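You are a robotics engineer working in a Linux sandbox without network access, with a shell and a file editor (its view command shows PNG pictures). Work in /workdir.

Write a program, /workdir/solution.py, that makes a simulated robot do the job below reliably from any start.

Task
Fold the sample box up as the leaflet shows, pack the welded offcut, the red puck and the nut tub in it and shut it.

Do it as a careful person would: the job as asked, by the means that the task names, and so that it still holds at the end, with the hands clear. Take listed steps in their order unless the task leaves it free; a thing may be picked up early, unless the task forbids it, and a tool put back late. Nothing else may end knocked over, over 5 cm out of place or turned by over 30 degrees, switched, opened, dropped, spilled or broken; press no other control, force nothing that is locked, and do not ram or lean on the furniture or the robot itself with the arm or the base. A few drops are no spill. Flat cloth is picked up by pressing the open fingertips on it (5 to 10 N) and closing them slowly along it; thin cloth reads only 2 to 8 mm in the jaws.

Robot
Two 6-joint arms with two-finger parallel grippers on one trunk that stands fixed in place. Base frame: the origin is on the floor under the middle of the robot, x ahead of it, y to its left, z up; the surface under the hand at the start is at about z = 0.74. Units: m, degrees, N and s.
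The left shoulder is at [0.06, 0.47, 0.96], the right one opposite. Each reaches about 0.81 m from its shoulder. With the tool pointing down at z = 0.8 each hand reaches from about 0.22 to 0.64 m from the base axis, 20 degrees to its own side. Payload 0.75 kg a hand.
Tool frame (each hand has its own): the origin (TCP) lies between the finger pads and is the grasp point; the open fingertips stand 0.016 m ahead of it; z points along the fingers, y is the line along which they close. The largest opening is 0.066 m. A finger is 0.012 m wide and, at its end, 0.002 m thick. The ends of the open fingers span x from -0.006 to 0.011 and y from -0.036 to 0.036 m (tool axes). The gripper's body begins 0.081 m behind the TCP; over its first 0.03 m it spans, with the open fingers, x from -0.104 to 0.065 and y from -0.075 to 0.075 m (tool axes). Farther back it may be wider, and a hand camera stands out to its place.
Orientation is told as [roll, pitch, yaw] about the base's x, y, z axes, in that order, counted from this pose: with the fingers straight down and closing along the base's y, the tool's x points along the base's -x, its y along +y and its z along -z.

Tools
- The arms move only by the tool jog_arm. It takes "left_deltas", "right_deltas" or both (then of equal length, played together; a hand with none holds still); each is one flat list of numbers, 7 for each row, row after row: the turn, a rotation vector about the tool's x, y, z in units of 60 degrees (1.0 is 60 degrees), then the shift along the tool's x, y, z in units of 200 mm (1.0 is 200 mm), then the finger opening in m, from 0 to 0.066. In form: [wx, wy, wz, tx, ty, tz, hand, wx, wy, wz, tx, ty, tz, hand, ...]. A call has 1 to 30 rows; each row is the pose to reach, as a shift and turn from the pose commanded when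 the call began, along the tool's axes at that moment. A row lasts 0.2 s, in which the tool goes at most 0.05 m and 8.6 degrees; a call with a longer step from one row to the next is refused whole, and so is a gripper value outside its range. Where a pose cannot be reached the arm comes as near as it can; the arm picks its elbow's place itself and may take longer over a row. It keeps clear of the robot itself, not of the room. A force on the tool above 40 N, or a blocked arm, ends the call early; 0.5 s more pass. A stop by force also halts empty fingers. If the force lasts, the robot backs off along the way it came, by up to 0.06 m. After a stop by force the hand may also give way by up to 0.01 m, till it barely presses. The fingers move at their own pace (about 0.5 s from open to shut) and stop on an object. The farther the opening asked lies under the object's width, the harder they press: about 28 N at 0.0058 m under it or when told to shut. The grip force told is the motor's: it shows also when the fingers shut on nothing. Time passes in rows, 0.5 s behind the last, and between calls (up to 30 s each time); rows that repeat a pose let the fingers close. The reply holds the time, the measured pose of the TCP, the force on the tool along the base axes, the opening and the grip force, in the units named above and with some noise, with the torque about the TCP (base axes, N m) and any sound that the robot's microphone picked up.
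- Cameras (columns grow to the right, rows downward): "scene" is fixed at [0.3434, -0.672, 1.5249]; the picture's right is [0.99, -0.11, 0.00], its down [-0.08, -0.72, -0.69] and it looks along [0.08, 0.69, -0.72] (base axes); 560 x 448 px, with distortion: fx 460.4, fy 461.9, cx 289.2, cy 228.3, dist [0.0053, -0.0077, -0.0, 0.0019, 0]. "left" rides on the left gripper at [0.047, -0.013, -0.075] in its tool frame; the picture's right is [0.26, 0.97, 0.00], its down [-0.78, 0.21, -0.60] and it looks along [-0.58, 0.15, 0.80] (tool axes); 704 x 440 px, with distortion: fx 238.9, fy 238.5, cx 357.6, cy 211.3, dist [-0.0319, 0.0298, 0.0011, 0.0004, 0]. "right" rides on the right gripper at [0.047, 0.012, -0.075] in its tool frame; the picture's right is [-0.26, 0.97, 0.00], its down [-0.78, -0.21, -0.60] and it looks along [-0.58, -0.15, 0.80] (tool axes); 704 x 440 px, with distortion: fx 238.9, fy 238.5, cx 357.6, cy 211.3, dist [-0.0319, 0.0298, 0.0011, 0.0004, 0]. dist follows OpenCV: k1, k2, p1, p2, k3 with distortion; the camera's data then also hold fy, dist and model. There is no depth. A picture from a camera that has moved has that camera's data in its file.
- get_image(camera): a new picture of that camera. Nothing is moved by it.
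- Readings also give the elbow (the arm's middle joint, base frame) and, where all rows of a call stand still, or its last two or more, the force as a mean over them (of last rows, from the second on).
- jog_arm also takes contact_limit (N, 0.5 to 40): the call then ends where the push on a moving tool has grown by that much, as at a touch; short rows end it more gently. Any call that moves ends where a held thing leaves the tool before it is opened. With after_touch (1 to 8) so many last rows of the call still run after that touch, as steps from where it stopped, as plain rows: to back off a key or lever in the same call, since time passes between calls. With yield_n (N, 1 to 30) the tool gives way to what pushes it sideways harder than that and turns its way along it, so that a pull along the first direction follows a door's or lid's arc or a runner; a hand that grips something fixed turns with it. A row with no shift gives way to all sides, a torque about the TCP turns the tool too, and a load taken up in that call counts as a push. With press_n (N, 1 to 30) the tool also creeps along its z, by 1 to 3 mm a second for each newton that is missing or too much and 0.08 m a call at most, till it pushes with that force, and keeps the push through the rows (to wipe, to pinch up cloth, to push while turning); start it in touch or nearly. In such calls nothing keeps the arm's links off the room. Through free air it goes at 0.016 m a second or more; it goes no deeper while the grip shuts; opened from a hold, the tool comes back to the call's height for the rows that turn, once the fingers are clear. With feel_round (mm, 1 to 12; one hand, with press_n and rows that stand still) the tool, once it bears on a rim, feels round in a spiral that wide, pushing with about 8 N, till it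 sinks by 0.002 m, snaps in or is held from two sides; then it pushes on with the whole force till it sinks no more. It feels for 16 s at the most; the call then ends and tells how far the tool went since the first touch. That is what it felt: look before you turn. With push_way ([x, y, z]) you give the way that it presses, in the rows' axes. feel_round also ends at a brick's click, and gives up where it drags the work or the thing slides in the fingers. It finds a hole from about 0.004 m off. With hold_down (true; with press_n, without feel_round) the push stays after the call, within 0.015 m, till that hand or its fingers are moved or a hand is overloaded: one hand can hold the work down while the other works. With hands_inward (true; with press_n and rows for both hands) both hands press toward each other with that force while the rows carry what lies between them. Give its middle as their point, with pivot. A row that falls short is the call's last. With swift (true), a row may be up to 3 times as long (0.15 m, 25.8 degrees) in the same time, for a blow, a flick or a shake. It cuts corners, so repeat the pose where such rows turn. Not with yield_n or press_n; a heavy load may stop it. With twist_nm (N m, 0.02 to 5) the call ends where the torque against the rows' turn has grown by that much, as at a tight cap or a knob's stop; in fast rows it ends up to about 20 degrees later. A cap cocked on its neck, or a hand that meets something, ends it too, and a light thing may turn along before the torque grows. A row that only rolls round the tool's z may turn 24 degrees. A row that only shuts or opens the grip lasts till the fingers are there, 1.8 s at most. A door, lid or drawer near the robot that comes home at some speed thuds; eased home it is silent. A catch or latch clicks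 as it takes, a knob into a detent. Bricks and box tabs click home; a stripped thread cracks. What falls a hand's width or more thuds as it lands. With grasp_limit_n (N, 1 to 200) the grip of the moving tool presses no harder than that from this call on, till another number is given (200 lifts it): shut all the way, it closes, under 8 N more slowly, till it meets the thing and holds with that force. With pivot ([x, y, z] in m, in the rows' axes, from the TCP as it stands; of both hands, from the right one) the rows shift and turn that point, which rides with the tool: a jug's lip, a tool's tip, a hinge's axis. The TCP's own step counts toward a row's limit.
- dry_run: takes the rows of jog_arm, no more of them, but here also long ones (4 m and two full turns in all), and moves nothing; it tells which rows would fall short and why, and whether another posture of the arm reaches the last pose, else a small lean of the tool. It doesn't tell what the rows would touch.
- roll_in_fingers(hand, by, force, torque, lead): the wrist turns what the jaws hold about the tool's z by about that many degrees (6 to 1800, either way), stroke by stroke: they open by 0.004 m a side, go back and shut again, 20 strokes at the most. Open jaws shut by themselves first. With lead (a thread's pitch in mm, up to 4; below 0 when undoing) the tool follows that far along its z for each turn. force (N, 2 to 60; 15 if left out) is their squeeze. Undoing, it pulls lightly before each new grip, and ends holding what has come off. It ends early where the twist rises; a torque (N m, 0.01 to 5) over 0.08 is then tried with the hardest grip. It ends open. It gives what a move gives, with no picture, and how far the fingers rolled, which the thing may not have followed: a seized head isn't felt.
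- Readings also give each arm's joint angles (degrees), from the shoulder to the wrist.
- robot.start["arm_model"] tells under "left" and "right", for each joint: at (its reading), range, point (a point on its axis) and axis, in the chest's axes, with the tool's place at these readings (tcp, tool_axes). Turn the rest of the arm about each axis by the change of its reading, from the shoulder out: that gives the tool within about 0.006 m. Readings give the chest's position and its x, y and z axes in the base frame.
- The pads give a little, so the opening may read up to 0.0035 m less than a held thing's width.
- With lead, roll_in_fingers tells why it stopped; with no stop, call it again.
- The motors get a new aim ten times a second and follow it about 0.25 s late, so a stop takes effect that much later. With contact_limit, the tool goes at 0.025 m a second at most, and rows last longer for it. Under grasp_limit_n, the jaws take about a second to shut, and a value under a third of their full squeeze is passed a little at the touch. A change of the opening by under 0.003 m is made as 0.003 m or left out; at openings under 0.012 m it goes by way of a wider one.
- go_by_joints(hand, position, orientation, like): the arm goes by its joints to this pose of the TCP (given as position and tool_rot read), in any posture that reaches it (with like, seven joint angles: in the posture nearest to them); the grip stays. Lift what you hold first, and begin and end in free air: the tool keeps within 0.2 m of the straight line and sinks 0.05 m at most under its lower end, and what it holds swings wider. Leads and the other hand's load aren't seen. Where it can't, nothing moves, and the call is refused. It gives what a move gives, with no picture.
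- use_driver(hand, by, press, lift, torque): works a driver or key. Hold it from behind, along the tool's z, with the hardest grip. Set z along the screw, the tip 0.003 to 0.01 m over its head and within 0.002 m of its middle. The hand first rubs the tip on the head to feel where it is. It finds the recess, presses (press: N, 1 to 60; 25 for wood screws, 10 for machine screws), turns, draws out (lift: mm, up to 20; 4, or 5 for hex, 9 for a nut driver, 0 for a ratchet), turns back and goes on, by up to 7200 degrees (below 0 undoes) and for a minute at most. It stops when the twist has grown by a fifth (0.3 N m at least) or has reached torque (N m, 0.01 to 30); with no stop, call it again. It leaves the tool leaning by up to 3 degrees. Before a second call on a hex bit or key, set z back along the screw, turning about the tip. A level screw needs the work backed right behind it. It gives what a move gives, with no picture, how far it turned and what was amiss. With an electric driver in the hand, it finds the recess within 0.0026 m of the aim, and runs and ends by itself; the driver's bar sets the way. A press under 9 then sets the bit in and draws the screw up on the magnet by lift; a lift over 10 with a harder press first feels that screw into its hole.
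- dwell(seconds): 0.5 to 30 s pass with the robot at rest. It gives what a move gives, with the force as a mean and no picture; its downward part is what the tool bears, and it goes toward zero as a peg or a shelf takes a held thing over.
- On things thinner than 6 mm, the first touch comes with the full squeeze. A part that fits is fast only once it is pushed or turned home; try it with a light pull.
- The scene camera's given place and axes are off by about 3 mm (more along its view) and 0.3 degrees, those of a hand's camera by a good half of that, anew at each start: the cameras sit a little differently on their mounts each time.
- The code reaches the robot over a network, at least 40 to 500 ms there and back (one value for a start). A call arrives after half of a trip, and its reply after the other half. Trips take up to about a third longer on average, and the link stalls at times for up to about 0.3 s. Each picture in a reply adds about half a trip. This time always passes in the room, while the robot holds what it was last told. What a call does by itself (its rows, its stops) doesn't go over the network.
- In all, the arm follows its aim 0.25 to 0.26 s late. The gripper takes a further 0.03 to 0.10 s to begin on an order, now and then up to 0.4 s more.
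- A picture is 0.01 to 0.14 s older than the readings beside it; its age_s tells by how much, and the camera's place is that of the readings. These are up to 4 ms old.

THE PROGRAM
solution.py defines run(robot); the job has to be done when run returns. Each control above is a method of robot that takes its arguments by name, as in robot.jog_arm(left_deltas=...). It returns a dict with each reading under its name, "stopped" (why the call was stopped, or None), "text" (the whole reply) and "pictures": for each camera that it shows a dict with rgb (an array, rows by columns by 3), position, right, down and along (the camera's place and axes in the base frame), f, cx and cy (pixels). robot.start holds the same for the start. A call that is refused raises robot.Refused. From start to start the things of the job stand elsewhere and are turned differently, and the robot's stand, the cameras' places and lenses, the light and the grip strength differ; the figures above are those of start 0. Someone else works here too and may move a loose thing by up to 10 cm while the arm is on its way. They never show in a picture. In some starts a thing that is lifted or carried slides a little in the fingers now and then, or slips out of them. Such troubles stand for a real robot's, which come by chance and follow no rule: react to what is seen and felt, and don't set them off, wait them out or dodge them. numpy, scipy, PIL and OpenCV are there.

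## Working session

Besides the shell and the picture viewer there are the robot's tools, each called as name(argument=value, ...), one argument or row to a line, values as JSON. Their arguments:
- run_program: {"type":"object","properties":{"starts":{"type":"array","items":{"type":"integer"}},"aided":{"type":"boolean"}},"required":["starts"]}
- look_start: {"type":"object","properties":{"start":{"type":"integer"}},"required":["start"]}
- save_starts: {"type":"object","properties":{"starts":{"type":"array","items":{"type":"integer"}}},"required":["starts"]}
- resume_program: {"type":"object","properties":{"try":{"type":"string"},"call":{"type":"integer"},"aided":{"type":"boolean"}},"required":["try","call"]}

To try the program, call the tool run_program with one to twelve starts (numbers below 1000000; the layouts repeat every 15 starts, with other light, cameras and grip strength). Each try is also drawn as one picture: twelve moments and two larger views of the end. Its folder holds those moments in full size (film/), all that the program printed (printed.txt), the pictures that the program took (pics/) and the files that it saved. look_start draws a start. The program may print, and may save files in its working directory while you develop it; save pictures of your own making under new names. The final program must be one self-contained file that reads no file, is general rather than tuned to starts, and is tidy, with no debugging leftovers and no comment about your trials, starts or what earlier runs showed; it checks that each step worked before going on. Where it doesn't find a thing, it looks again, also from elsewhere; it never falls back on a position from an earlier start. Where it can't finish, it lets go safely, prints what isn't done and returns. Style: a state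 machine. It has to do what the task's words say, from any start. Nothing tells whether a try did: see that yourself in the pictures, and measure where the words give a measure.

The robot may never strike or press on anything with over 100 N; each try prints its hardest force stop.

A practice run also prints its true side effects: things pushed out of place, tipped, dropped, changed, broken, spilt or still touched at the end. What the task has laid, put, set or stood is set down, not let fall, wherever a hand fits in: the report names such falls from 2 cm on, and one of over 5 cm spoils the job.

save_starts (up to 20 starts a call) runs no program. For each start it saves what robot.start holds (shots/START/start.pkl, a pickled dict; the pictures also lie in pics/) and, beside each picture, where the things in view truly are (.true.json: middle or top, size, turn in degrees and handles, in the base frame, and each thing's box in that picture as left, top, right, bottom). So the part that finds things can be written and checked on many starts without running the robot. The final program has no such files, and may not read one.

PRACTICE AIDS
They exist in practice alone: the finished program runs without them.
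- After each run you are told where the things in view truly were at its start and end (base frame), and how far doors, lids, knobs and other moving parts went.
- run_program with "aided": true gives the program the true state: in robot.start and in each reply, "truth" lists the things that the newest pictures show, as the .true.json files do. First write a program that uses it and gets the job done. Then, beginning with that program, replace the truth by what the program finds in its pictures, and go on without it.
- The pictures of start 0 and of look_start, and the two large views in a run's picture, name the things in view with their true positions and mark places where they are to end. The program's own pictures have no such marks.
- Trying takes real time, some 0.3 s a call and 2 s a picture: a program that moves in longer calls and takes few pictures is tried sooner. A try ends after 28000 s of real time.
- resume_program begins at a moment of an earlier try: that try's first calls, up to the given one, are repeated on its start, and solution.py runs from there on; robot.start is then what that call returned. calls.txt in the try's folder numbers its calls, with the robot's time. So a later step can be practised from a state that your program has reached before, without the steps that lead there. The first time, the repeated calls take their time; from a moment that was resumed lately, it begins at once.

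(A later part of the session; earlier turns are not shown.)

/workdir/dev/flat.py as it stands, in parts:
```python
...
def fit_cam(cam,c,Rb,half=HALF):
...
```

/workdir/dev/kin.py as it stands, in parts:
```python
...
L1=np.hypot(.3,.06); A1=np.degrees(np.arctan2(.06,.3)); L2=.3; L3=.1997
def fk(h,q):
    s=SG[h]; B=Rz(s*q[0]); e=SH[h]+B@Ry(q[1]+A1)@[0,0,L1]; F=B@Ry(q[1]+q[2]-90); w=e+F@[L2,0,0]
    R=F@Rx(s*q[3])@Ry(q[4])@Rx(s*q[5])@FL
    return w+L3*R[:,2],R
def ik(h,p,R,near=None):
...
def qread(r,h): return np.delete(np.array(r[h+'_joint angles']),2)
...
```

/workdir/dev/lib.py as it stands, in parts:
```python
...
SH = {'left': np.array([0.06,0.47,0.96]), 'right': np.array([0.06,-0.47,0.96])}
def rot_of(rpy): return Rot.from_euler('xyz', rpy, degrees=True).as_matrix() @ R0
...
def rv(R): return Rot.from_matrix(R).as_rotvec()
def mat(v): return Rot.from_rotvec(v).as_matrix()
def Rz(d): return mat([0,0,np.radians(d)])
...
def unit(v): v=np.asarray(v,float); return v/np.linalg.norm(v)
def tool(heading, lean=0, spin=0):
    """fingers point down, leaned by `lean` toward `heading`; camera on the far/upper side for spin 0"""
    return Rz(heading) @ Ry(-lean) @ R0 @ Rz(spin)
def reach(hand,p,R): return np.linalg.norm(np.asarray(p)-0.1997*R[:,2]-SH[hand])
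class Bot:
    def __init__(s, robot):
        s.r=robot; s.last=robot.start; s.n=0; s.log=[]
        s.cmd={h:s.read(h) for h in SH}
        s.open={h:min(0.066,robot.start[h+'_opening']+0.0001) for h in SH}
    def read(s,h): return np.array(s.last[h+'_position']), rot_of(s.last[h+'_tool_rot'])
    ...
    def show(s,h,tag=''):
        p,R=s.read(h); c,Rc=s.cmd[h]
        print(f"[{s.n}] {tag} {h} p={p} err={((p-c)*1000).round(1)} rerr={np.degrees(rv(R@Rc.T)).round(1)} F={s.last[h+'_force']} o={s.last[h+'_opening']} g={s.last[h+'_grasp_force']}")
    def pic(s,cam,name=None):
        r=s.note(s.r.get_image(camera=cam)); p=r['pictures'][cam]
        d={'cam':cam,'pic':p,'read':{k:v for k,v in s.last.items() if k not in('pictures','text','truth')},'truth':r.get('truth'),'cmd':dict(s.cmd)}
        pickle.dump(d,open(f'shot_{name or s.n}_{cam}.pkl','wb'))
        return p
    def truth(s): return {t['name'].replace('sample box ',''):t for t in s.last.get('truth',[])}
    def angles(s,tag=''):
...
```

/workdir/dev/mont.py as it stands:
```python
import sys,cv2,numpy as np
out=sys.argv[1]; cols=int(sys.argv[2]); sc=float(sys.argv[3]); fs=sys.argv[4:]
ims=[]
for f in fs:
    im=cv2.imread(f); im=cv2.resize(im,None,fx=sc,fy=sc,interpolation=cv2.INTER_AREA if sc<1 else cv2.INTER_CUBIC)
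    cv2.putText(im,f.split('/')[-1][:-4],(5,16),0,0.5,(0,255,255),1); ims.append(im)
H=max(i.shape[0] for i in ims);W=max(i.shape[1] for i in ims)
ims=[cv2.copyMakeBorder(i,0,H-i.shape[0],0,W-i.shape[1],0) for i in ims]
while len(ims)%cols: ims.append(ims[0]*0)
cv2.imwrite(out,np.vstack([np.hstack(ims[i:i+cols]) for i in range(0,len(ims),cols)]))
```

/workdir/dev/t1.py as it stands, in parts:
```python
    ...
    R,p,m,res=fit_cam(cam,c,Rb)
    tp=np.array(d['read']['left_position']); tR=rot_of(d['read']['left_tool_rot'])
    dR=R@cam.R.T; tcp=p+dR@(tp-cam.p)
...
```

```bash
cd /workdir; python3 - <<'EOF'
import sys,pickle; sys.path.insert(0,'dev')
from kin import *
np.set_printoptions(precision=1)
D=pickle.load(open('runs/004_start13/servo.pkl','rb'))
for i,d in enumerate(D):
  if 33<=i<48:
    o=[]
    for h in SH:
        c,r,q,F,T=d[h]; o+=[q,(r[0]-c[0])*1e3,np.degrees(rv(r[1]@c[1].T))]
    print(i,*o)
EOF
sed -n 34,48p runs/004_start13/calls.txt | tr '\n' ';'
```

```text
33 [ 39.6  29.6  98.3  -1.1  39.7 -25.1] [-4.3  3.5 -6. ] [0.4 0.9 0.3] [ 35.5  27.4  98.1  18.6  42.4 -41.1] [-4.3 -4.2 -7.2] [-1.   0.6 -0.2]
34 [ 39.6  29.7  98.1  -1.4  40.  -25.1] [-3.8  3.8 -6.3] [0.8 1.  0.1] [ 35.5  27.5  97.9  18.7  42.5 -41.1] [-4.  -3.8 -6.7] [-0.9  0.6 -0.2]
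35 [  26.8   17.2  120.8   50.9   44.4 -171.5] [ -1.8   0.8 -10.3] [1. 1. 0.] [ 43.8  30.9  93.9 -22.9  30.8 -28.4] [-4.  -4.9 -8.7] [-0.8  1.1 -0.5]
36 [  25.6   17.2  121.    51.9   45.1 -173. ] [-1.2  0.  -5.1] [ 0.5  0.3 -0.2] [ 44.6  32.   93.1 -25.7  30.9 -26.4] [-4.1 -3.9 -8.6] [-0.6  0.8  0.1]
37 [  26.1   17.2  122.5   54.3   43.4 -175.2] [ 0.3  1.9 -2.7] [ 1.2  1.5 -0.5] [ 44.   32.9  91.  -23.6  33.2 -29.7] [-4.7 -3.  -8.3] [-0.9  0.9  0.2]
38 [  27.9   18.2  118.4   51.4   41.7 -168.7] [-3.9  3.3 -2.9] [ 0.9  1.5 -0.1] [ 47.8  34.2  94.  -33.1  24.9 -19.1] [-1.4 -1.2 -3.4] [-0.5  0.6 -0.4]
39 [  28.6   18.3  114.2   37.    53.6 -170. ] [-0.8  3.4 -2.5] [0.9 1.4 0.4] [ 43.6  32.2  94.6 -12.8  29.2 -35. ] [ -2.6  -1.9 -18.5] [-1.4  1.   0.5]
40 [  28.6   18.3  114.1   36.7   54.2 -170. ] [-0.6  2.3 -3.7] [ 1.2  1.1 -0.1] [ 43.6  32.1  94.6 -12.4  30.8 -34.9] [ -4.4  -5.  -21.8] [-1.9  1.5  0.2]
41 [  28.7   18.3  114.1   35.5   53.4 -168.5] [-1.4  2.4 -5.1] [ 1.3  1.9 -0.3] [ 42.9  31.4  94.6  -8.2  30.7 -40.4] [ -4.1  -2.3 -18.7] [-1.7  1.4  0.3]
42 [  27.1   18.8  113.4   35.    54.5 -169.3] [-2.4  1.8 -1.6] [ 1.2  1.2 -0.3] [ 43.1  31.1  94.6  -9.8  31.2 -37.3] [ -6.1  -6.3 -22.7] [-1.6  2.   0. ]
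43 [  27.5   16.8  116.7   30.5   52.6 -173.4] [-0.2  1.9 -6.2] [1.1 1.9 0.2] [ 46.4  29.   95.3 -15.6  30.3 -29. ] [ -2.2  -3.3 -18.9] [-1.3  1.6 -0.2]
44 [  27.2   18.5  121.1   46.5   43.3 -175.5] [-1.3 20.3 27.9] [  8.6  -1.4 -14.5] [ 49.4  31.1  97.1 -52.   25.7   0.9] [-13.3  -5.5   6.2] [ 2.6 10.  -1.6]
45 [  27.3   18.6  121.2   46.7   43.2 -175.5] [-1.6 20.1 27.5] [  8.5  -1.2 -14.3] [ 49.4  31.2  97.1 -52.5  25.6   1. ] [-13.4  -6.    4.9] [ 2.2  9.8 -1.3]
46 [  27.3   18.6  121.2   45.8   43.2 -174.9] [-3.1 19.6 27.1] [  9.1  -0.9 -14. ] [ 49.4  31.2  97.1 -52.3  25.6   0.7] [-12.7  -5.5   2.7] [ 2.2 10.2 -1.4]
47 [  27.3   18.6  121.2   46.    43.5 -175. ] [-4.7 21.5 23.4] [ 10.5  -0.6 -14.7] [ 50.6  31.2  98.2 -56.9  26.2   6.2] [-14.   -5.2  -4.2] [ 1.7 10.6 -1.1]
34 36.9 s jog_arm;35 39.0 s dwell;36 42.3 s jog_arm;37 43.1 s jog_arm;38 43.9 s jog_arm;39 44.9 s jog_arm;40 46.0 s jog_arm;41 46.8 s jog_arm;42 47.6 s jog_arm;43 48.4 s jog_arm;44 49.4 s jog_arm;45 50.6 s jog_arm;46 52.7 s dwell;47 53.5 s jog_arm;48 54.4 s jog_arm;
```

```bash
cd /workdir; cat > dev/bot.py <<'EOF'
from kin import *
LIM=np.array([[-175,175],[-104,70],[2,178],[-175,175],[-105,126],[-175,175]])
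KNOWN=set(['stopped','text','time','chest position','chest axes','truth','pictures','arm_model'])
def servo(q):
    xw=L1*np.sin(np.radians(q[1]+A1))+L2*np.sin(np.radians(q[1]+q[2]))
    up=0.22; dn=1.65+(xw-0.38)*5
    return np.array([0,(up+dn)/2,0.42,0,0.1,0]),np.array([0.08,(dn-up)/2,0.55,0.2,0.25,0.15])
class Arm:
    def __init__(s,h,r):
        s.h=h; s.take(r); s.way=np.zeros(6); s.aim=(s.p,s.R); s.sent=s.q-servo(s.q)[0]; s.open=min(0.066,r[h+'_opening']+1e-4)
    def take(s,r):
        h=s.h; s.p=np.array(r[h+'_position']); s.R=rot_of(r[h+'_tool_rot']); s.q=ik(h,s.p,s.R,near=qread(r,h)); s.F=np.array(r[h+'_force']); s.o=r[h+'_opening']; s.g=r[h+'_grasp_force']
    def sync(s):
        b,d=servo(s.q); firm=abs(s.way)>0.99
        s.sent=np.where(firm,s.q-b+d*s.way,np.clip(s.sent,s.q-b-d*1.3,s.q-b+d*1.3))
class Bot:
    def __init__(s,robot):
        s.r=robot; s.last=robot.start; s.n=0; s.arm={h:Arm(h,s.last) for h in SH}; s.T=s.last.get('truth')
    def note(s,r):
        s.n+=1
        if r.get('truth'): s.T=r['truth']
        if 'left_position' in r:
            s.last=r
            for a in s.arm.values(): a.take(r)
        ex={k:v for k,v in r.items() if k not in KNOWN and not k.startswith(('left_','right_')) and 'joints allow' not in k}
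        if ex or r.get('stopped'): print('   !!',s.n,r.get('stopped'),ex)
        return r
    def move(s,left=None,right=None,step=0.025,turn=6,hold=0,free=True,**kw):
        W={h:w for h,w in (('left',left),('right',right)) if w is not None}
        W={h:([w] if isinstance(w,tuple) else w) for h,w in W.items()}
        cur={h:(*s.arm[h].aim,s.arm[h].open) for h in W}; rows={h:[] for h in W}
        for i in range(len(next(iter(W.values())))):
            nxt={h:tuple(cur[h][k] if (k>=len(W[h][i]) or W[h][i][k] is None) else W[h][i][k] for k in range(3)) for h in W}
            n=max(max(1,int(np.ceil(np.linalg.norm(nxt[h][0]-cur[h][0])/step-1e-6)),int(np.ceil(np.degrees(np.linalg.norm(rv(cur[h][1].T@nxt[h][1])))/turn-1e-6))) for h in W)
            for h in W:
                a,b=cur[h],nxt[h]; w=rv(a[1].T@b[1])
                for k in range(1,n+1): rows[h].append((a[0]+(np.asarray(b[0])-a[0])*k/n,a[1]@mat(w*k/n),a[2]+(b[2]-a[2])*k/n))
            cur={h:(np.asarray(nxt[h][0],float),nxt[h][1],nxt[h][2]) for h in W}
        for h in W: rows[h]+=[rows[h][-1]]*hold
        N=len(rows[h])
        for i in range(0,N,30):
            args={}
            for h in W:
                a=s.arm[h]; p0,Rc=fk(h,a.sent); f=[]; qp=ik(h,*a.aim,near=a.q)
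                for p,R,o in rows[h][i:i+30]:
                    q=ik(h,p,R,near=qp)
                    if reach(h,p,R)>0.6 or (q<LIM[:,0]+2).any() or (q>LIM[:,1]-2).any(): raise RuntimeError(f'out of reach {h} {p} {q} {reach(h,p,R)}')
                    a.way=np.clip(a.way+(q-qp)/0.15,-1,1); qp=q; b,d=servo(q); a.sent=q-b+d*a.way; pc,Rr=fk(h,a.sent)
                    f+=list(np.degrees(rv(Rc.T@Rr))/60)+list(Rc.T@(pc-p0)/0.2)+[min(0.066,max(0,o))]
                    a.aim=(p,R); a.open=o
                args[h+'_deltas']=[float(x) for x in f]
            r=s.note(s.r.jog_arm(**args,**kw))
            if r['stopped']:
                for h in W: a=s.arm[h]; a.aim=(a.p,a.R); a.way*=0; a.sent=a.q-servo(a.q)[0]
                break
        if free and not r['stopped']:
            for h in W: s.arm[h].sync()
        return r
    def show(s,h,tag=''):
        a=s.arm[h]
        print(f"[{s.n}] {tag} {h} p={a.p} err={((a.p-a.aim[0])*1000).round(1)} rerr={np.degrees(rv(a.R@a.aim[1].T)).round(1)} F={a.F} o={a.o} g={a.g}")
    def pic(s,cam,name=None):
        r=s.note(s.r.get_image(camera=cam)); p=r['pictures'][cam]
        d={'cam':cam,'pic':p,'read':{k:v for k,v in s.last.items() if k not in('pictures','text','truth')},'truth':r.get('truth')}
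        pickle.dump(d,open(f'shot_{name or s.n}_{cam}.pkl','wb'))
        return p
    def truth(s): return {t['name'].replace('sample box ',''):t for t in s.T or []}
    def angles(s,tag=''):
        T=s.truth(); print('   ',tag,{k:v['now'] for k,v in T.items() if 'now' in v and abs(v['now'])>0.5}, [(T[k]['centre'],T[k]['yaw'],T[k]['tilt']) for k in ('sample box',) if k in T])
    def box(s):
        t=s.truth()['sample box']; return np.array([t['centre'][0],t['centre'][1],0.74]),t['yaw']
def tcp_for(tip,R,local): return np.asarray(tip)-R@np.asarray(local)
EOF
cat > solution.py <<'EOF'
import sys; sys.path.insert(0,'/workdir/dev')
from bot import *
def run(robot):
    b=Bot(robot); c,yaw=b.box(); Rb=Rz(yaw)
    W=lambda x,y,z: c+Rb@np.array([x,y,z])/1000
    # hold
    Rh=tool(-70,25); tipc=[0.0025,0,0.016]
    b.move(left=(tcp_for(W(0,30,40),Rh,tipc),Rh,0.0),right=(np.array([0.39,-0.2,0.9]),tool(70,20))); b.show('left')
    for z in (10,3,-3,-12):
        b.move(left=(tcp_for(W(0,30,z),Rh,tipc),Rh),step=0.01,free=z>5); b.show('left',z)
    # scoop front edge with the right hand
    R=tool(yaw+90,45,90); 
    sg=-np.sign(R[2,1]); tip=[0.0025,sg*0.0355,0.016]
    P=lambda y,z,R=R: (tcp_for(W(0,y,z),R,tip),R)
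    b.move(right=P(-150,60)); b.show('right')
    b.move(right=P(-150,15)); b.show('right'); b.pic('right'); b.pic('scene')
    for y,z in ((-150,3),(-150,-3),(-145,-3),(-140,-3),(-137,-3),(-134,-3),(-131,-3),(-128,0),(-128,5),(-128,10),(-120,15),(-110,20)):
        b.move(right=P(y,z),step=0.005,free=False); b.show('right',f'{y},{z}'); b.angles()
        if (y,z) in ((-140,-3),(-131,-3),(-128,10)): b.pic('right')
    b.pic('right'); b.pic('scene'); b.angles()
EOF
```

```text
(no output)
```

run_program(
  starts=[13],
  aided=true,
)

```text
start 13: the program ran to its end; ended at 23 s after 26 calls; force stops 1, the hardest at 40 N; side effects: labbox is still touched; labbox inner is still touched; picture: runs/005_start13/film.png
truly, at the start (base frame, m): sample box middle [0.418, -0.005, 0.741], turned -11.0 degrees; welded offcut middle [0.452, -0.307, 0.751], turned 140.0 degrees; sample box inside top [0.418, -0.003, 0.743], turned -11.0 degrees; red puck middle [0.405, -0.23, 0.75], turned -86.0 degrees; nut tub middle [0.454, 0.294, 0.753], turned -41.0 degrees; sample box left back ear middle [0.333, 0.091, 0.741], turned to 0.0 degrees (shut 90.0, open 0.0); sample box left lid wing middle [0.357, 0.163, 0.741], turned to 0.0 degrees (shut 90.0, open 0.0); sample box left side middle [0.317, 0.015, 0.741], turned to 0.0 degrees (shut 90.0, open 0.0); sample box back wall middle [0.433, 0.071, 0.741], turned to -0.0 degrees (shut 90.0, open 0.0); sample box inner wall middle [0.394, -0.124, 0.741], turned to 0.0 degrees (shut 90.0, open 0.0); sample box lid middle [0.447, 0.142, 0.741], turned to -0.0 degrees (shut 90.0, open 0.0); sample box wall top middle [0.398, -0.103, 0.741], turned to -0.0 degrees (shut 90.0, open 0.0); sample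 box front wall middle [0.402, -0.081, 0.741], turned to -0.0 degrees (shut 90.0, open 0.0); sample box lid flap middle [0.461, 0.209, 0.741], turned to 0.0 degrees (shut 90.0, open 0.0); sample box left front ear middle [0.302, -0.062, 0.741], turned to 0.0 degrees (shut 90.0, open 0.0); sample box right front ear middle [0.503, -0.102, 0.741], turned to -0.0 degrees (shut 90.0, open 0.0)
truly, at the end (base frame, m): sample box middle [0.426, 0.007, 0.742], turned -10.0 degrees; welded offcut middle [0.452, -0.307, 0.751], turned 140.0 degrees; sample box inside top [0.427, 0.009, 0.743], turned -10.0 degrees; red puck middle [0.405, -0.23, 0.75], turned -86.0 degrees; nut tub middle [0.454, 0.294, 0.753], turned -41.0 degrees; sample box inner wall middle [0.405, -0.111, 0.755], turned to 4.7 degrees (shut 90.0, open 0.0); sample box wall top middle [0.409, -0.091, 0.748], turned to 5.4 degrees (shut 90.0, open 0.0); sample box back wall middle [0.44, 0.084, 0.741], turned to 0.3 degrees (shut 90.0, open 0.0); sample box front wall middle [0.412, -0.069, 0.745], turned to 8.0 degrees (shut 90.0, open 0.0); sample box right side middle [0.527, -0.011, 0.742], turned to 0.0 degrees (shut 90.0, open 0.0); sample box left side middle [0.325, 0.025, 0.742], turned to 0.0 degrees (shut 90.0, open 0.0); sample box right front ear middle [0.513, -0.088, 0.742], turned to -0.0 degrees (shut 90.0, open 0.0); sample box right back ear middle [0.541, 0.064, 0.742], turned to 0.3 degrees (shut 90.0, open 0.0); sample box left back ear middle [0.339, 0.101, 0.742], turned to 0.3 degrees (shut 90.0, open 0.0); sample box left front ear middle [0.312, -0.052, 0.742], turned to 0.0 degrees (shut 90.0, open 0.0); sample box lid middle [0.453, 0.155, 0.742], turned to -0.0 degrees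 (shut 90.0, open 0.0)
truly, parts that move: sample box left back ear turns from 90 (shut) to 0 (open) degrees: 0 at the start, 0 to 0.3 on the way, 0.3 at the end; sample box left lid wing turns from 90 (shut) to 0 (open) degrees: 0 at the start, 0 to 0 on the way, 0 at the end; sample box left side turns from 90 (shut) to 0 (open) degrees: 0 at the start, 0 to 0 on the way, 0 at the end; sample box back wall turns from 90 (shut) to 0 (open) degrees: -0 at the start, -0 to 0.3 on the way, 0.3 at the end; sample box inner wall turns from 90 (shut) to 0 (open) degrees: 0 at the start, 0 to 4.7 on the way, 4.7 at the end; sample box lid turns from 90 (shut) to 0 (open) degrees: -0 at the start, -0.1 to -0 on the way, -0 at the end; sample box wall top turns from 90 (shut) to 0 (open) degrees: -0 at the start, -0 to 5.4 on the way, 5.4 at the end; sample box front wall turns from 90 (shut) to 0 (open) degrees: -0 at the start, -0 to 8 on the way, 8 at the end
.0
     {} [([0.423, -0.011, 0.741], -11.0, 0)]
   !! 14 None {'taken': ''}
[15] -137,-3 right p=[ 0.3991 -0.1329  0.7723] err=[ 2.2 -6.5 -1.1] rerr=[-0.2  0.5 -0.9] F=[-17.3 -19.3  14.7] o=0.066 g=0.1
     {} [([0.423, -0.011, 0.741], -11.0, 0)]
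[16] -134,-3 right p=[ 0.3996 -0.1327  0.7722] err=[ 2.1 -9.2 -1.2] rerr=[-0.4  0.6 -1.1] F=[-21.7 -23.8  20.5] o=0.066 g=0.2
     {} [([0.423, -0.011, 0.741], -11.0, 0)]
   !! 17 stopped in row 1 (right hand): the force on the tool passed its limit at 40 N (the readings are from after the stop); the commanded pose is now the measured one {'stops so far': '1, the hardest at 40 N', 'stopped in row 1 (right hand)': 'the force on the tool passed its limit at 40 N (the readings are from after the stop); the commanded pose is now the measured one'}
[17] -131,-3 right p=[ 0.3999 -0.1328  0.7721] err=[0. 0. 0.] rerr=[0. 0. 0.] F=[-1.7 -3.   2.5] o=0.0659 g=0.0
     {} [([0.423, -0.011, 0.741], -11.0, 0)]
   !! 18 None {'taken': ''}
   !! 19 None {'stops so far': '1, the hardest at 40 N'}
[19] -128,0 right p=[ 0.4041 -0.1272  0.773 ] err=[ 5.4 -9.6 -3.4] rerr=[-0.5  0.1 -1.3] F=[ -9.4 -12.9   8. ] o=0.066 g=0.2
     {} [([0.426, -0.008, 0.741], -11.0, 0)]
   !! 20 None {'stops so far': '1, the hardest at 40 N'}
[20] -128,5 right p=[ 0.4041 -0.1239  0.7776] err=[ 5.4 -6.3 -3.8] rerr=[-0.3  0.1 -1.2] F=[ 7.4  0.6 -9.1] o=0.066 g=0.0
     {'inner wall': 1.5, 'wall top': 1.6, 'front wall': 1.8} [([0.425, -0.005, 0.742], -11.0, 0)]
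   !! 21 None {'stops so far': '1, the hardest at 40 N'}
[21] -128,10 right p=[ 0.404  -0.1229  0.7831] err=[ 5.3 -5.3 -3.3] rerr=[-0.1 -0.1 -1.1] F=[ 10.5   4.7 -11.1] o=0.066 g=0.1
     {'inner wall': 2.2, 'wall top': 2.5, 'front wall': 4.6} [([0.425, -0.005, 0.742], -11.0, 0)]
   !! 22 None {'taken': ''}
   !! 23 None {'stops so far': '1, the hardest at 40 N'}
[23] -120,15 right p=[ 0.4047 -0.1172  0.7868] err=[ 4.5 -7.5 -4.6] rerr=[-0.6 -0.1 -0.8] F=[-1.4 -5.  -7. ] o=0.066 g=0.0
     {'inner wall': 3.8, 'wall top': 4.3, 'front wall': 6.1} [([0.425, 0.0, 0.742], -11.0, 0)]
   !! 24 None {'stops so far': '1, the hardest at 40 N'}
[24] -110,20 right p=[ 0.4068 -0.1096  0.7908] err=[ 4.7 -9.7 -5.6] rerr=[-0.6 -0.2 -1. ] F=[-1.8 -6.5 -8.1] o=0.066 g=0.1
     {'inner wall': 4.7, 'wall top': 5.4, 'front wall': 8.0} [([0.426, 0.007, 0.742], -10.0, 0)]
   !! 25 None {'taken': ''}
   !! 26 None {'taken': ''}
     {'inner wall': 4.7, 'wall top': 5.4, 'front wall': 8.0} [([0.426, 0.007, 0.742], -10.0, 0)]
```

```bash
cd /workdir; sed -i "s/'pictures','arm_model'\])/'pictures','arm_model','taken','stops so far'])/" dev/bot.py; grep -v "^   !!" runs/005_start13/printed.txt | head -22 | cut -c1-170; P=runs/005_start13/pics; python3 dev/mont.py v/m.png 3 0.8 $(ls $P/*.png | grep -v 000_ | sed -n '1p;3p;4p;5p;6p;7p')
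```

```text
[1]  left p=[0.4215 0.0299 0.7913] err=[-0.7  1.2 -4.3] rerr=[ 0.5 -0.  -0. ] F=[-8.3  7.9  4.3] o=0.0 g=25.1
[2] 10 left p=[0.4211 0.0285 0.7656] err=[-1.1 -0.2  0. ] rerr=[-0.1  0.2 -0.3] F=[-8.8  7.7  6. ] o=0.0 g=25.3
[3] 3 left p=[0.4228 0.0283 0.7613] err=[ 0.6 -0.4  2.7] rerr=[-0.4 -0.1 -0. ] F=[-9.4  9.8  9.4] o=0.0 g=25.8
[4] -3 left p=[0.424  0.0265 0.7608] err=[ 1.8 -2.2  8.2] rerr=[-0.8 -0.3  0.2] F=[-11.7  14.   17.2] o=0.0 g=24.6
[5] -12 left p=[0.426  0.0244 0.7607] err=[ 3.8 -4.3 17.1] rerr=[-1.4 -0.6  0.1] F=[-16.1  18.2  25.8] o=0.0 g=24.9
[6]  right p=[ 0.3962 -0.1402  0.836 ] err=[ 1.7 -1.  -0.4] rerr=[-0.2 -0.3 -0.1] F=[1.9 0.5 4.7] o=0.066 g=0.1
[7]  right p=[ 0.3935 -0.1389  0.7919] err=[-1.   0.3  0.5] rerr=[-0.3  0.3 -0.1] F=[-7.3 -5.5  5.6] o=0.066 g=0.0
[10] -150,3 right p=[ 0.3956 -0.1373  0.7792] err=[ 1.1  1.9 -0.2] rerr=[ 0.1 -0.3 -0.2] F=[-7.4 -4.6  5.7] o=0.066 g=0.0
     {} [([0.422, -0.01, 0.741], -11.0, 0)]
[11] -150,-3 right p=[ 0.3962 -0.1372  0.7739] err=[1.7 2.  0.5] rerr=[ 0.2 -0.5 -0.2] F=[-7.  -3.9  4.9] o=0.066 g=0.1
     {} [([0.423, -0.011, 0.741], -11.0, 0)]
[12] -145,-3 right p=[ 0.3986 -0.134   0.7729] err=[ 3.2  0.3 -0.5] rerr=[ 0.3 -0.5 -0.3] F=[-5.8 -4.6  6.1] o=0.066 g=0.1
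     {} [([0.423, -0.011, 0.741], -11.0, 0)]
[13] -140,-3 right p=[ 0.3985 -0.133   0.7724] err=[ 2.1 -3.6 -1. ] rerr=[ 0.   0.  -0.7] F=[-13.4 -13.5  12.1] o=0.066 g=0.0
     {} [([0.423, -0.011, 0.741], -11.0, 0)]
[15] -137,-3 right p=[ 0.3991 -0.1329  0.7723] err=[ 2.2 -6.5 -1.1] rerr=[-0.2  0.5 -0.9] F=[-17.3 -19.3  14.7] o=0.066 g=0.1
     {} [([0.423, -0.011, 0.741], -11.0, 0)]
[16] -134,-3 right p=[ 0.3996 -0.1327  0.7722] err=[ 2.1 -9.2 -1.2] rerr=[-0.4  0.6 -1.1] F=[-21.7 -23.8  20.5] o=0.066 g=0.2
     {} [([0.423, -0.011, 0.741], -11.0, 0)]
[17] -131,-3 right p=[ 0.3999 -0.1328  0.7721] err=[0. 0. 0.] rerr=[0. 0. 0.] F=[-1.7 -3.   2.5] o=0.0659 g=0.0
     {} [([0.423, -0.011, 0.741], -11.0, 0)]
[19] -128,0 right p=[ 0.4041 -0.1272  0.773 ] err=[ 5.4 -9.6 -3.4] rerr=[-0.5  0.1 -1.3] F=[ -9.4 -12.9   8. ] o=0.066 g=0.2
```

View /workdir/v/m.png

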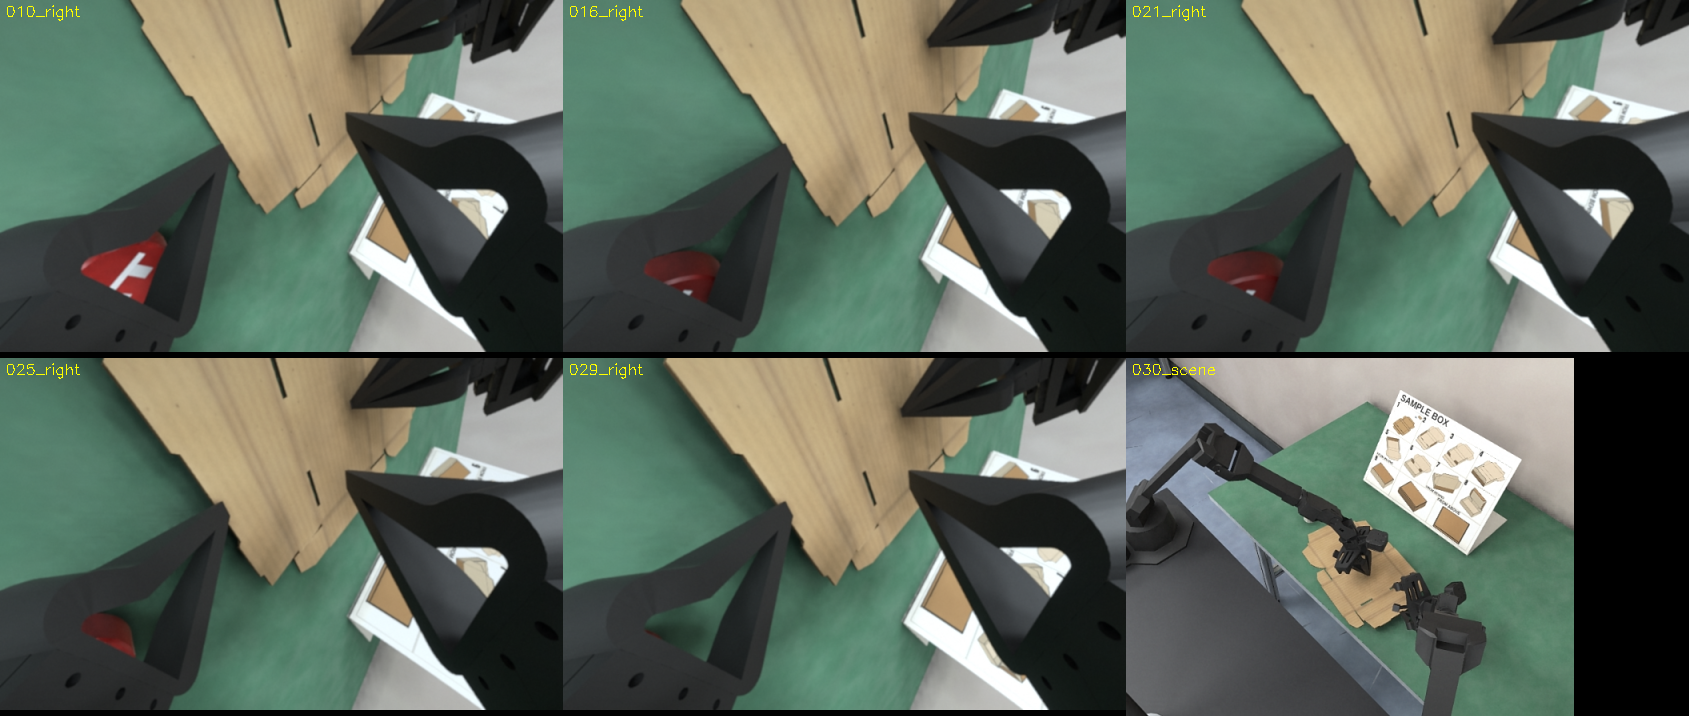

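```bash
cd /workdir; python3 - <<'EOF'
s=open('dev/bot.py').read()
s=s.replace("""s.open=min(0.066,r[h+'_opening']+1e-4)
""","""s.open=min(0.066,r[h+'_opening']+1e-4); s.dp=np.zeros(3); s.dR=np.eye(3); s.push=np.zeros(3); s.qa=s.q.copy()
    def true(s): return s.p+s.dp,s.R@s.dR
""")
a=s.index("    def move(s"); b=s.index("    def show(s")
s=s[:a]+'''    def move(s,left=None,right=None,step=0.025,turn=6,hold=0,free=True,**kw):
        """waypoints: (p,R,opening,push)"""
        W={h:w for h,w in (('left',left),('right',right)) if w is not None}
        W={h:([w] if isinstance(w,tuple) else w) for h,w in W.items()}
        cur={h:(*s.arm[h].aim,s.arm[h].open,s.arm[h].push) for h in W}; rows={h:[] for h in W}
        for i in range(len(next(iter(W.values())))):
            nxt={h:tuple(cur[h][k] if (k>=len(W[h][i]) or W[h][i][k] is None) else np.asarray(W[h][i][k],float) for k in range(4)) for h in W}
            n=max(max(1,int(np.ceil(np.linalg.norm(nxt[h][0]-cur[h][0])/step-1e-6)),int(np.ceil(np.linalg.norm(nxt[h][3]-cur[h][3])/5-1e-6)),int(np.ceil(np.degrees(np.linalg.norm(rv(cur[h][1].T@nxt[h][1])))/turn-1e-6))) for h in W)
            for h in W:
                a,b=cur[h],nxt[h]; w=rv(a[1].T@b[1])
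                for k in range(1,n+1): rows[h].append((a[0]+(b[0]-a[0])*k/n,a[1]@mat(w*k/n),a[2]+(b[2]-a[2])*k/n,a[3]+(b[3]-a[3])*k/n))
            cur=nxt
        for h in W: rows[h]+=[rows[h][-1]]*hold
        N=len(rows[h])
        for i in range(0,N,30):
            args={}
            for h in W:
                a=s.arm[h]; p0,Rc=fk(h,a.sent); f=[]
                for p,R,o,F in rows[h][i:i+30]:
                    pr,Rr=p-a.dp,R@a.dR.T
                    q=ik(h,pr,Rr,near=a.qa)
                    if reach(h,pr,Rr)>0.6 or (q<LIM[:,0]+2).any() or (q>LIM[:,1]-2).any(): raise RuntimeError(f'out of reach {h} {p} {q} {reach(h,pr,Rr)}')
                    if F.any(): q=q+np.degrees(jac(h,q)[:3].T@F/KP)
                    a.way=np.clip(a.way+(q-a.qa)/0.15,-1,1); a.qa=q; b,d=servo(q); a.sent=q-b+d*a.way; pc,Rr=fk(h,a.sent)
                    f+=list(np.degrees(rv(Rc.T@Rr))/60)+list(Rc.T@(pc-p0)/0.2)+[min(0.066,max(0,o))]
                    a.aim=(p,R); a.open=o; a.push=F
                args[h+'_deltas']=[float(x) for x in f]
            r=s.note(s.r.jog_arm(**args,**kw))
            if r['stopped']:
                for a in s.arm.values(): a.aim=a.true(); a.way*=0; a.sent=a.q.copy(); a.push=np.zeros(3); a.qa=a.q.copy()
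                break
        if free and not r['stopped']:
            for h in W:
                if not s.arm[h].push.any(): s.arm[h].sync()
        return r
    def calib(s,h):
        from flat import Cam,fit_cam
        cam=Cam(s.pic(h)); c,yaw=s.box(); a=s.arm[h]
        R,p,m,res=fit_cam(cam,c,Rz(yaw)); D=R@cam.R.T
        a.dp=p+D@(a.p-cam.p)-a.p; a.dR=a.R.T@D@a.R; a.aim=a.true()
        print('   calib',h,m[3].sum(),round(res,2),(a.dp*1e3).round(1),np.degrees(rv(a.dR)).round(1))
'''+s[b:]
s=s.replace("def servo(q):","KP=np.array([350,300,320,80,60,15.])\ndef servo(q):")
s=s.replace("""p={a.p} err={((a.p-a.aim[0])*1000).round(1)} rerr={np.degrees(rv(a.R@a.aim[1].T)).round(1)} F={a.F} o={a.o} g={a.g}""","""err={((a.true()[0]-a.aim[0])*1000).round(1)} F={a.F.round(0)} o={a.o}""")
a=s.index("    def box(s):"); b=s.index("def tcp_for")
s=s[:a]+'''    def box(s):
        T=s.truth(); t=T['sample box']; A=[(0,0)]; B=[t['centre'][:2]]
        for k,v in PIV.items():
            if k in T and all(abs(T[j]['now'])<3 for j in DEP.get(k,[]) if j in T) and all(j in T for j in DEP.get(k,[])): A.append(v); B.append(T[k]['pivot'][:2])
        A=np.array(A)/1000; B=np.array(B)
        if len(A)<3: return np.array([*B[0],0.74]),t['yaw']
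        a=A-A.mean(0); b=B-B.mean(0); yaw=np.degrees(np.arctan2((a[:,0]*b[:,1]-a[:,1]*b[:,0]).sum(),(a*b).sum()))
        return np.array([*(B.mean(0)-Rz(yaw)[:2,:2]@A.mean(0)),0.74]),yaw
PIV={'left side':(-84,0),'right side':(84,0),'back wall':(0,59),'front wall':(0,-59),'lid':(0,96),'lid flap':(0,204),'wall top':(0,-96),'inner wall':(0,-103)}
DEP={'lid':['back wall'],'lid flap':['back wall','lid'],'wall top':['front wall'],'inner wall':['front wall','wall top']}
'''+s[b:]
open('dev/bot.py','w').write(s)
EOF
cat > solution.py <<'EOF'
import sys; sys.path.insert(0,'/workdir/dev')
from bot import *
def run(robot):
    b=Bot(robot); c,yaw=b.box(); Rb=Rz(yaw)
    W=lambda x,y,z: c+Rb@np.array([x,y,z])/1000
    Rh=tool(-70,25); tipc=[0.0025,0,0.016]
    b.move(left=(tcp_for(W(0,20,80),Rh,tipc),Rh,0.05),right=(np.array([0.39,-0.25,0.9]),tool(70,20))); b.calib('left')
    # drag with two tips, turn to front toward the robot
    b.move(left=[(tcp_for(W(0,20,15),Rh,tipc),Rh)]); b.show('left')
    b.move(left=[(tcp_for(W(0,20,1),Rh,tipc),Rh),(None,None,None,[0,0,-6])],step=0.006); b.show('left'); b.angles()
    b.move(left=[(tcp_for(W(0,20,15),Rh,tipc),Rh,None,[0,0,0])],step=0.006); b.show('left'); b.angles()
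    Rh=tool(-60,0)
    tcp0=tcp_for(W(0,20,1),Rh,tipc)
    b.move(left=[(tcp0+[0,0,0.015],Rh,0.066)]); b.show('left')
    b.move(left=[(tcp0,Rh),(None,None,None,[0,0,-6])],step=0.006); b.show('left'); b.angles()
    d=-90-yaw; c2=np.array([0.40,0.0,0.74])
    b.move(left=[(c2+Rz(d)@(tcp0-c),Rz(d)@Rh)]); b.show('left'); b.angles()
    b.move(left=[(None,None,None,[0,0,0]),(b.arm['left'].aim[0]+[0,0,0.06],None)]); b.show('left'); b.pic('scene'); b.angles(); print(b.box())
EOF
```

```text
(no output)
```

run_program(
  starts=[13],
  aided=true,
)

```text
start 13: the program ran to its end; ended at 16 s after 10 calls; force stops 0; side effects: none; picture: runs/006_start13/film.png
truly, at the start (base frame, m): sample box middle [0.418, -0.005, 0.741], turned -11.0 degrees; welded offcut middle [0.452, -0.307, 0.751], turned 140.0 degrees; sample box inside top [0.418, -0.003, 0.743], turned -11.0 degrees; red puck middle [0.405, -0.23, 0.75], turned -86.0 degrees; nut tub middle [0.454, 0.294, 0.753], turned -41.0 degrees; sample box left back ear middle [0.333, 0.091, 0.741], turned to 0.0 degrees (shut 90.0, open 0.0); sample box left lid wing middle [0.357, 0.163, 0.741], turned to 0.0 degrees (shut 90.0, open 0.0); sample box left side middle [0.317, 0.015, 0.741], turned to 0.0 degrees (shut 90.0, open 0.0); sample box back wall middle [0.433, 0.071, 0.741], turned to -0.0 degrees (shut 90.0, open 0.0); sample box inner wall middle [0.394, -0.124, 0.741], turned to 0.0 degrees (shut 90.0, open 0.0); sample box lid middle [0.447, 0.142, 0.741], turned to -0.0 degrees (shut 90.0, open 0.0); sample box wall top middle [0.398, -0.103, 0.741], turned to -0.0 degrees (shut 90.0, open 0.0); sample box front wall middle [0.402, -0.081, 0.741], turned to -0.0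 degrees (shut 90.0, open 0.0); sample box lid flap middle [0.461, 0.209, 0.741], turned to 0.0 degrees (shut 90.0, open 0.0); sample box left front ear middle [0.302, -0.062, 0.741], turned to 0.0 degrees (shut 90.0, open 0.0); sample box right front ear middle [0.503, -0.102, 0.741], turned to -0.0 degrees (shut 90.0, open 0.0)
truly, at the end (base frame, m): sample box middle [0.418, -0.004, 0.742], turned -11.0 degrees; welded offcut middle [0.452, -0.307, 0.751], turned 140.0 degrees; sample box inside top [0.418, -0.003, 0.743], turned -11.0 degrees; red puck middle [0.405, -0.23, 0.75], turned -86.0 degrees; nut tub middle [0.454, 0.294, 0.753], turned -41.0 degrees; sample box front wall middle [0.402, -0.081, 0.742], turned to 0.0 degrees (shut 90.0, open 0.0); sample box back wall middle [0.433, 0.072, 0.742], turned to 0.0 degrees (shut 90.0, open 0.0); sample box left side middle [0.317, 0.016, 0.742], turned to 0.0 degrees (shut 90.0, open 0.0); sample box wall top middle [0.398, -0.102, 0.742], turned to 0.0 degrees (shut 90.0, open 0.0); sample box right side middle [0.518, -0.025, 0.742], turned to 0.0 degrees (shut 90.0, open 0.0); sample box inner wall middle [0.394, -0.123, 0.742], turned to 0.0 degrees (shut 90.0, open 0.0); sample box left back ear middle [0.333, 0.091, 0.742], turned to 0.0 degrees (shut 90.0, open 0.0); sample box left front ear middle [0.302, -0.061, 0.742], turned to -0.0 degrees (shut 90.0, open 0.0); sample box right back ear middle [0.533, 0.051, 0.742], turned to 0.0 degrees (shut 90.0, open 0.0); sample box right front ear middle [0.503, -0.102, 0.742], turned to 0.0 degrees (shut 90.0, open 0.0); sample box lid middle [0.448, 0.143, 0.742], turned to 0.0 degrees (shut 90.0, open 0.0)
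truly, parts that move: sample box left back ear turns from 90 (shut) to 0 (open) degrees: 0 at the start, 0 to 0 on the way, 0 at the end; sample box left lid wing turns from 90 (shut) to 0 (open) degrees: 0 at the start, 0 to 0 on the way, 0 at the end; sample box left side turns from 90 (shut) to 0 (open) degrees: 0 at the start, 0 to 0 on the way, 0 at the end; sample box back wall turns from 90 (shut) to 0 (open) degrees: -0 at the start, -0 to -0 on the way, 0 at the end; sample box inner wall turns from 90 (shut) to 0 (open) degrees: 0 at the start, 0 to 0 on the way, 0 at the end; sample box lid turns from 90 (shut) to 0 (open) degrees: -0 at the start, -0 to -0 on the way, 0 at the end; sample box wall top turns from 90 (shut) to 0 (open) degrees: -0 at the start, -0 to -0 on the way, 0 at the end; sample box front wall turns from 90 (shut) to 0 (open) degrees: -0 at the start, -0 to -0 on the way, 0 at the end
   calib left 105 0.1 [ 2.9 -0.5 -1.2] [ 0.7 -1.1 -2.1]
[3]  left err=[-0.3  2.3 -0.7] F=[ 2. -1.  4.] o=0.049
[4]  left err=[-0.8  0.5  3.4] F=[-1.  3. 16.] o=0.0491
     {} [([0.419, -0.006, 0.741], -11.0, 0)]
[5]  left err=[0.  0.  0.9] F=[-0. -2. -8.] o=0.049
     {} [([0.419, -0.006, 0.742], -11.0, 0)]
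[6]  left err=[ 0.6 -0.7 -2.1] F=[-14.  18.   2.] o=0.0655
[7]  left err=[ 0.7 -1.5  2.2] F=[ 8. -8. 13.] o=0.0655
     {} [([0.419, -0.006, 0.741], -11.0, 0)]
[8]  left err=[-14.6 -15.1   3.1] F=[-6.  2. 10.] o=0.0654
     {} [([0.418, -0.004, 0.741], -11.0, 0)]
[9]  left err=[ 0.8 -1.1  5.2] F=[ 3. -3. -7.] o=0.0655
     {} [([0.418, -0.004, 0.742], -11.0, 0)]
(array([ 0.4179, -0.0041,  0.74  ]), np.float64(-11.514055168332055))
```

```bash
cd /workdir; sed -i 's/KP=np.array(\[350,300,320,80,60,15.\])/KP=np.array([48,280,280,78,40,10.])/' dev/bot.py; cat >> dev/bot.py <<'EOF'
def frame_zy(z,y):
    z=unit(z); y=unit(np.asarray(y,float)-z*np.dot(z,y)); return np.c_[np.cross(y,z),y,z]
def lean(heading,a): return Rz(heading)@np.array([np.sin(np.radians(a)),0,-np.cos(np.radians(a))])
EOF
cat > solution.py <<'EOF'
import sys; sys.path.insert(0,'/workdir/dev')
from bot import *
def run(robot):
    b=Bot(robot); c,yaw=b.box(); Rb=Rz(yaw)
    W=lambda x,y,z: c+Rb@np.array([x,y,z])/1000
    Rh=tool(-90,35); tipc=[0.0025,0,0.016]
    R=frame_zy(Rb@[0.3,0.45,-1],-Rb[:,0]); print(R[:,0])
    tip=[0.0025,-0.002,0.016]
    b.move(left=(tcp_for(W(0,40,80),Rh,tipc),Rh,0.05),right=(np.array([0.32,-0.12,0.88]),R)); b.calib('left')
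    b.move(left=[(tcp_for(W(10,40,15),Rh,tipc),Rh,0)]); 
    b.move(left=[(tcp_for(W(10,40,3),Rh,tipc),Rh),(None,None,None,[0,0,-8])],step=0.006); b.show('left'); b.angles()
    P=lambda x,z,F=(0,0,0): (tcp_for(W(x,-10,z),R,tip),R,None,Rb@F)
    b.move(right=P(-135,50)); b.calib('right'); c,yaw=b.box(); Rb=Rz(yaw)
    b.move(right=(*P(-130,10)[:2],0)); b.show('right')
    def rep(tag):
        a=b.arm['right']; p,Rr=a.true(); t=Rb.T@(p+Rr@tip-c)*1000
        print(b.n,tag,'tip',t.round(1),'F',(Rb.T@a.F).round(0),end=''); b.angles()
    b.move(right=P(-130,1),step=0.005); rep('down')
    b.move(right=P(-121,1),step=0.005,free=False); rep('edge')
    b.move(right=P(-121,1,(3,0,0)),step=0.005,free=False); rep('push')
    def arc(a,r=37,F=3):
        a=np.radians(a); return P(-84-r*np.cos(a),1.5+r*np.sin(a),(F*np.cos(a),0,-F*np.sin(a)))
    for a in (10,20,30,45,60):
        b.move(right=arc(a),step=0.004,free=False); rep(a)
    b.pic('right'); b.pic('scene')
    b.move(right=[arc(60,F=0),arc(60,r=55,F=0)],step=0.005); rep('off')
    b.note(robot.dwell(seconds=5)); rep('wait')
    b.pic('right')
EOF
```

```text
(no output)
```

run_program(
  starts=[13],
  aided=true,
)

```text
start 13: the program ran to its end; ended at 25 s after 20 calls; force stops 0; side effects: labbox is still touched; picture: runs/007_start13/film.png
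truly, at the start (base frame, m): sample box middle [0.418, -0.005, 0.741], turned -11.0 degrees; welded offcut middle [0.452, -0.307, 0.751], turned 140.0 degrees; sample box inside top [0.418, -0.003, 0.743], turned -11.0 degrees; red puck middle [0.405, -0.23, 0.75], turned -86.0 degrees; nut tub middle [0.454, 0.294, 0.753], turned -41.0 degrees; sample box left back ear middle [0.333, 0.091, 0.741], turned to 0.0 degrees (shut 90.0, open 0.0); sample box left lid wing middle [0.357, 0.163, 0.741], turned to 0.0 degrees (shut 90.0, open 0.0); sample box left side middle [0.317, 0.015, 0.741], turned to 0.0 degrees (shut 90.0, open 0.0); sample box back wall middle [0.433, 0.071, 0.741], turned to -0.0 degrees (shut 90.0, open 0.0); sample box inner wall middle [0.394, -0.124, 0.741], turned to 0.0 degrees (shut 90.0, open 0.0); sample box lid middle [0.447, 0.142, 0.741], turned to -0.0 degrees (shut 90.0, open 0.0); sample box wall top middle [0.398, -0.103, 0.741], turned to -0.0 degrees (shut 90.0, open 0.0); sample box front wall middle [0.402, -0.081, 0.741], turned to -0.0 degrees (shut 90.0, open 0.0); sample box lid flap middle [0.461, 0.209, 0.741], turned to 0.0 degrees (shut 90.0, open 0.0); sample box left front ear middle [0.302, -0.062, 0.741], turned to 0.0 degrees (shut 90.0, open 0.0); sample box right front ear middle [0.503, -0.102, 0.741], turned to -0.0 degrees (shut 90.0, open 0.0)
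truly, at the end (base frame, m): sample box middle [0.418, -0.005, 0.741], turned -11.0 degrees; welded offcut middle [0.452, -0.307, 0.751], turned 140.0 degrees; sample box inside top [0.418, -0.003, 0.743], turned -11.0 degrees; red puck middle [0.405, -0.23, 0.75], turned -86.0 degrees; nut tub middle [0.454, 0.294, 0.753], turned -41.0 degrees; sample box back wall middle [0.433, 0.071, 0.741], turned to 0.0 degrees (shut 90.0, open 0.0); sample box left side middle [0.317, 0.015, 0.741], turned to 0.0 degrees (shut 90.0, open 0.0); sample box right back ear middle [0.533, 0.05, 0.741], turned to 0.0 degrees (shut 90.0, open 0.0); sample box lid middle [0.448, 0.142, 0.741], turned to -0.0 degrees (shut 90.0, open 0.0); sample box right side middle [0.519, -0.025, 0.741], turned to 0.0 degrees (shut 90.0, open 0.0); sample box left front ear middle [0.302, -0.062, 0.742], turned to -0.0 degrees (shut 90.0, open 0.0); sample box left back ear middle [0.333, 0.09, 0.741], turned to 0.0 degrees (shut 90.0, open 0.0); sample box front wall middle [0.403, -0.081, 0.742], turned to -0.0 degrees (shut 90.0, open 0.0); sample box right lid wing middle [0.539, 0.126, 0.741], turned to 0.0 degrees (shut 90.0, open 0.0); sample box wall top middle [0.398, -0.103, 0.742], turned to -0.0 degrees (shut 90.0, open 0.0); sample box right front ear middle [0.503, -0.102, 0.742], turned to -0.0 degrees (shut 90.0, open 0.0)
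truly, parts that move: sample box left back ear turns from 90 (shut) to 0 (open) degrees: 0 at the start, 0 to 0 on the way, 0 at the end; sample box left lid wing turns from 90 (shut) to 0 (open) degrees: 0 at the start, 0 to 0 on the way, 0 at the end; sample box left side turns from 90 (shut) to 0 (open) degrees: 0 at the start, 0 to 0 on the way, 0 at the end; sample box back wall turns from 90 (shut) to 0 (open) degrees: -0 at the start, -0 to -0 on the way, 0 at the end; sample box inner wall turns from 90 (shut) to 0 (open) degrees: 0 at the start, 0 to 0 on the way, -0 at the end; sample box lid turns from 90 (shut) to 0 (open) degrees: -0 at the start, -0 to -0 on the way, -0 at the end; sample box wall top turns from 90 (shut) to 0 (open) degrees: -0 at the start, -0 to -0 on the way, -0 at the end; sample box front wall turns from 90 (shut) to 0 (open) degrees: -0 at the start, -0 to -0 on the way, -0 at the end
[-0.1807 -0.8938 -0.4104]
   calib left 116 0.09 [ 0.7 -1.4 -0.3] [-0.6 -0.6 -2.4]
[4]  left err=[ 0.5 -1.2  3.4] F=[ 3. -1. 18.] o=0.0
     {} [([0.418, -0.005, 0.741], -11.0, 0)]
   calib right 146 0.08 [ 7.2 -9.5 -1. ] [-0.5  1.9  5. ]
   !! 7 None {'right hand out of reach, approached as far as the arm can': "row 2 (row 2: the arm would meet the robot's body; short by 0.016 m and 2.0 degrees)"}
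[7]  right err=[ 1.3 -1.6 18.1] F=[-2. -6.  5.] o=0.0
   !! 8 None {'right hand out of reach, approached as far as the arm can': "row 1 (row 1: the arm would meet the robot's body; short by 0.023 m and 2.0 degrees)"}
8 down tip [-128.6  -11.3   28. ] F [-1. -7.  4.]     {} [([0.418, -0.005, 0.741], -11.0, 0)]
   !! 9 None {'right hand out of reach, approached as far as the arm can': "row 1 (row 1: the arm would meet the robot's body; short by 0.027 m and 2.0 degrees)"}
9 edge tip [-128.6  -11.2   28. ] F [-1. -6.  4.]     {} [([0.418, -0.005, 0.741], -11.0, 0)]
10 push tip [-110.1  -18.    27.2] F [-1. -8.  3.]     {} [([0.418, -0.005, 0.741], -11.0, 0)]
11 10 tip [-109.6  -19.1   32.8] F [ 1.  6. -9.]     {} [([0.418, -0.005, 0.741], -11.0, 0)]
12 20 tip [-109.4  -17.8   38.9] F [ 2. 10. -9.]     {} [([0.418, -0.005, 0.741], -11.0, 0)]
13 30 tip [-109.5  -18.8   42.9] F [ 2.  8. -8.]     {} [([0.418, -0.005, 0.741], -11.0, 0)]
14 45 tip [-105.9  -18.8   50. ] F [ 0. -0. -9.]     {} [([0.418, -0.005, 0.741], -11.0, 0)]
15 60 tip [-102.   -17.5   55.2] F [ 0.  0. -9.]     {} [([0.418, -0.005, 0.741], -11.0, 0)]
18 off tip [-118.4  -13.2   73.6] F [ 3. 15. -7.]     {} [([0.418, -0.005, 0.741], -11.0, 0)]
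19 wait tip [-118.8  -14.1   74.1] F [ 1. 10. -6.]     {} [([0.418, -0.005, 0.741], -11.0, 0)]
```

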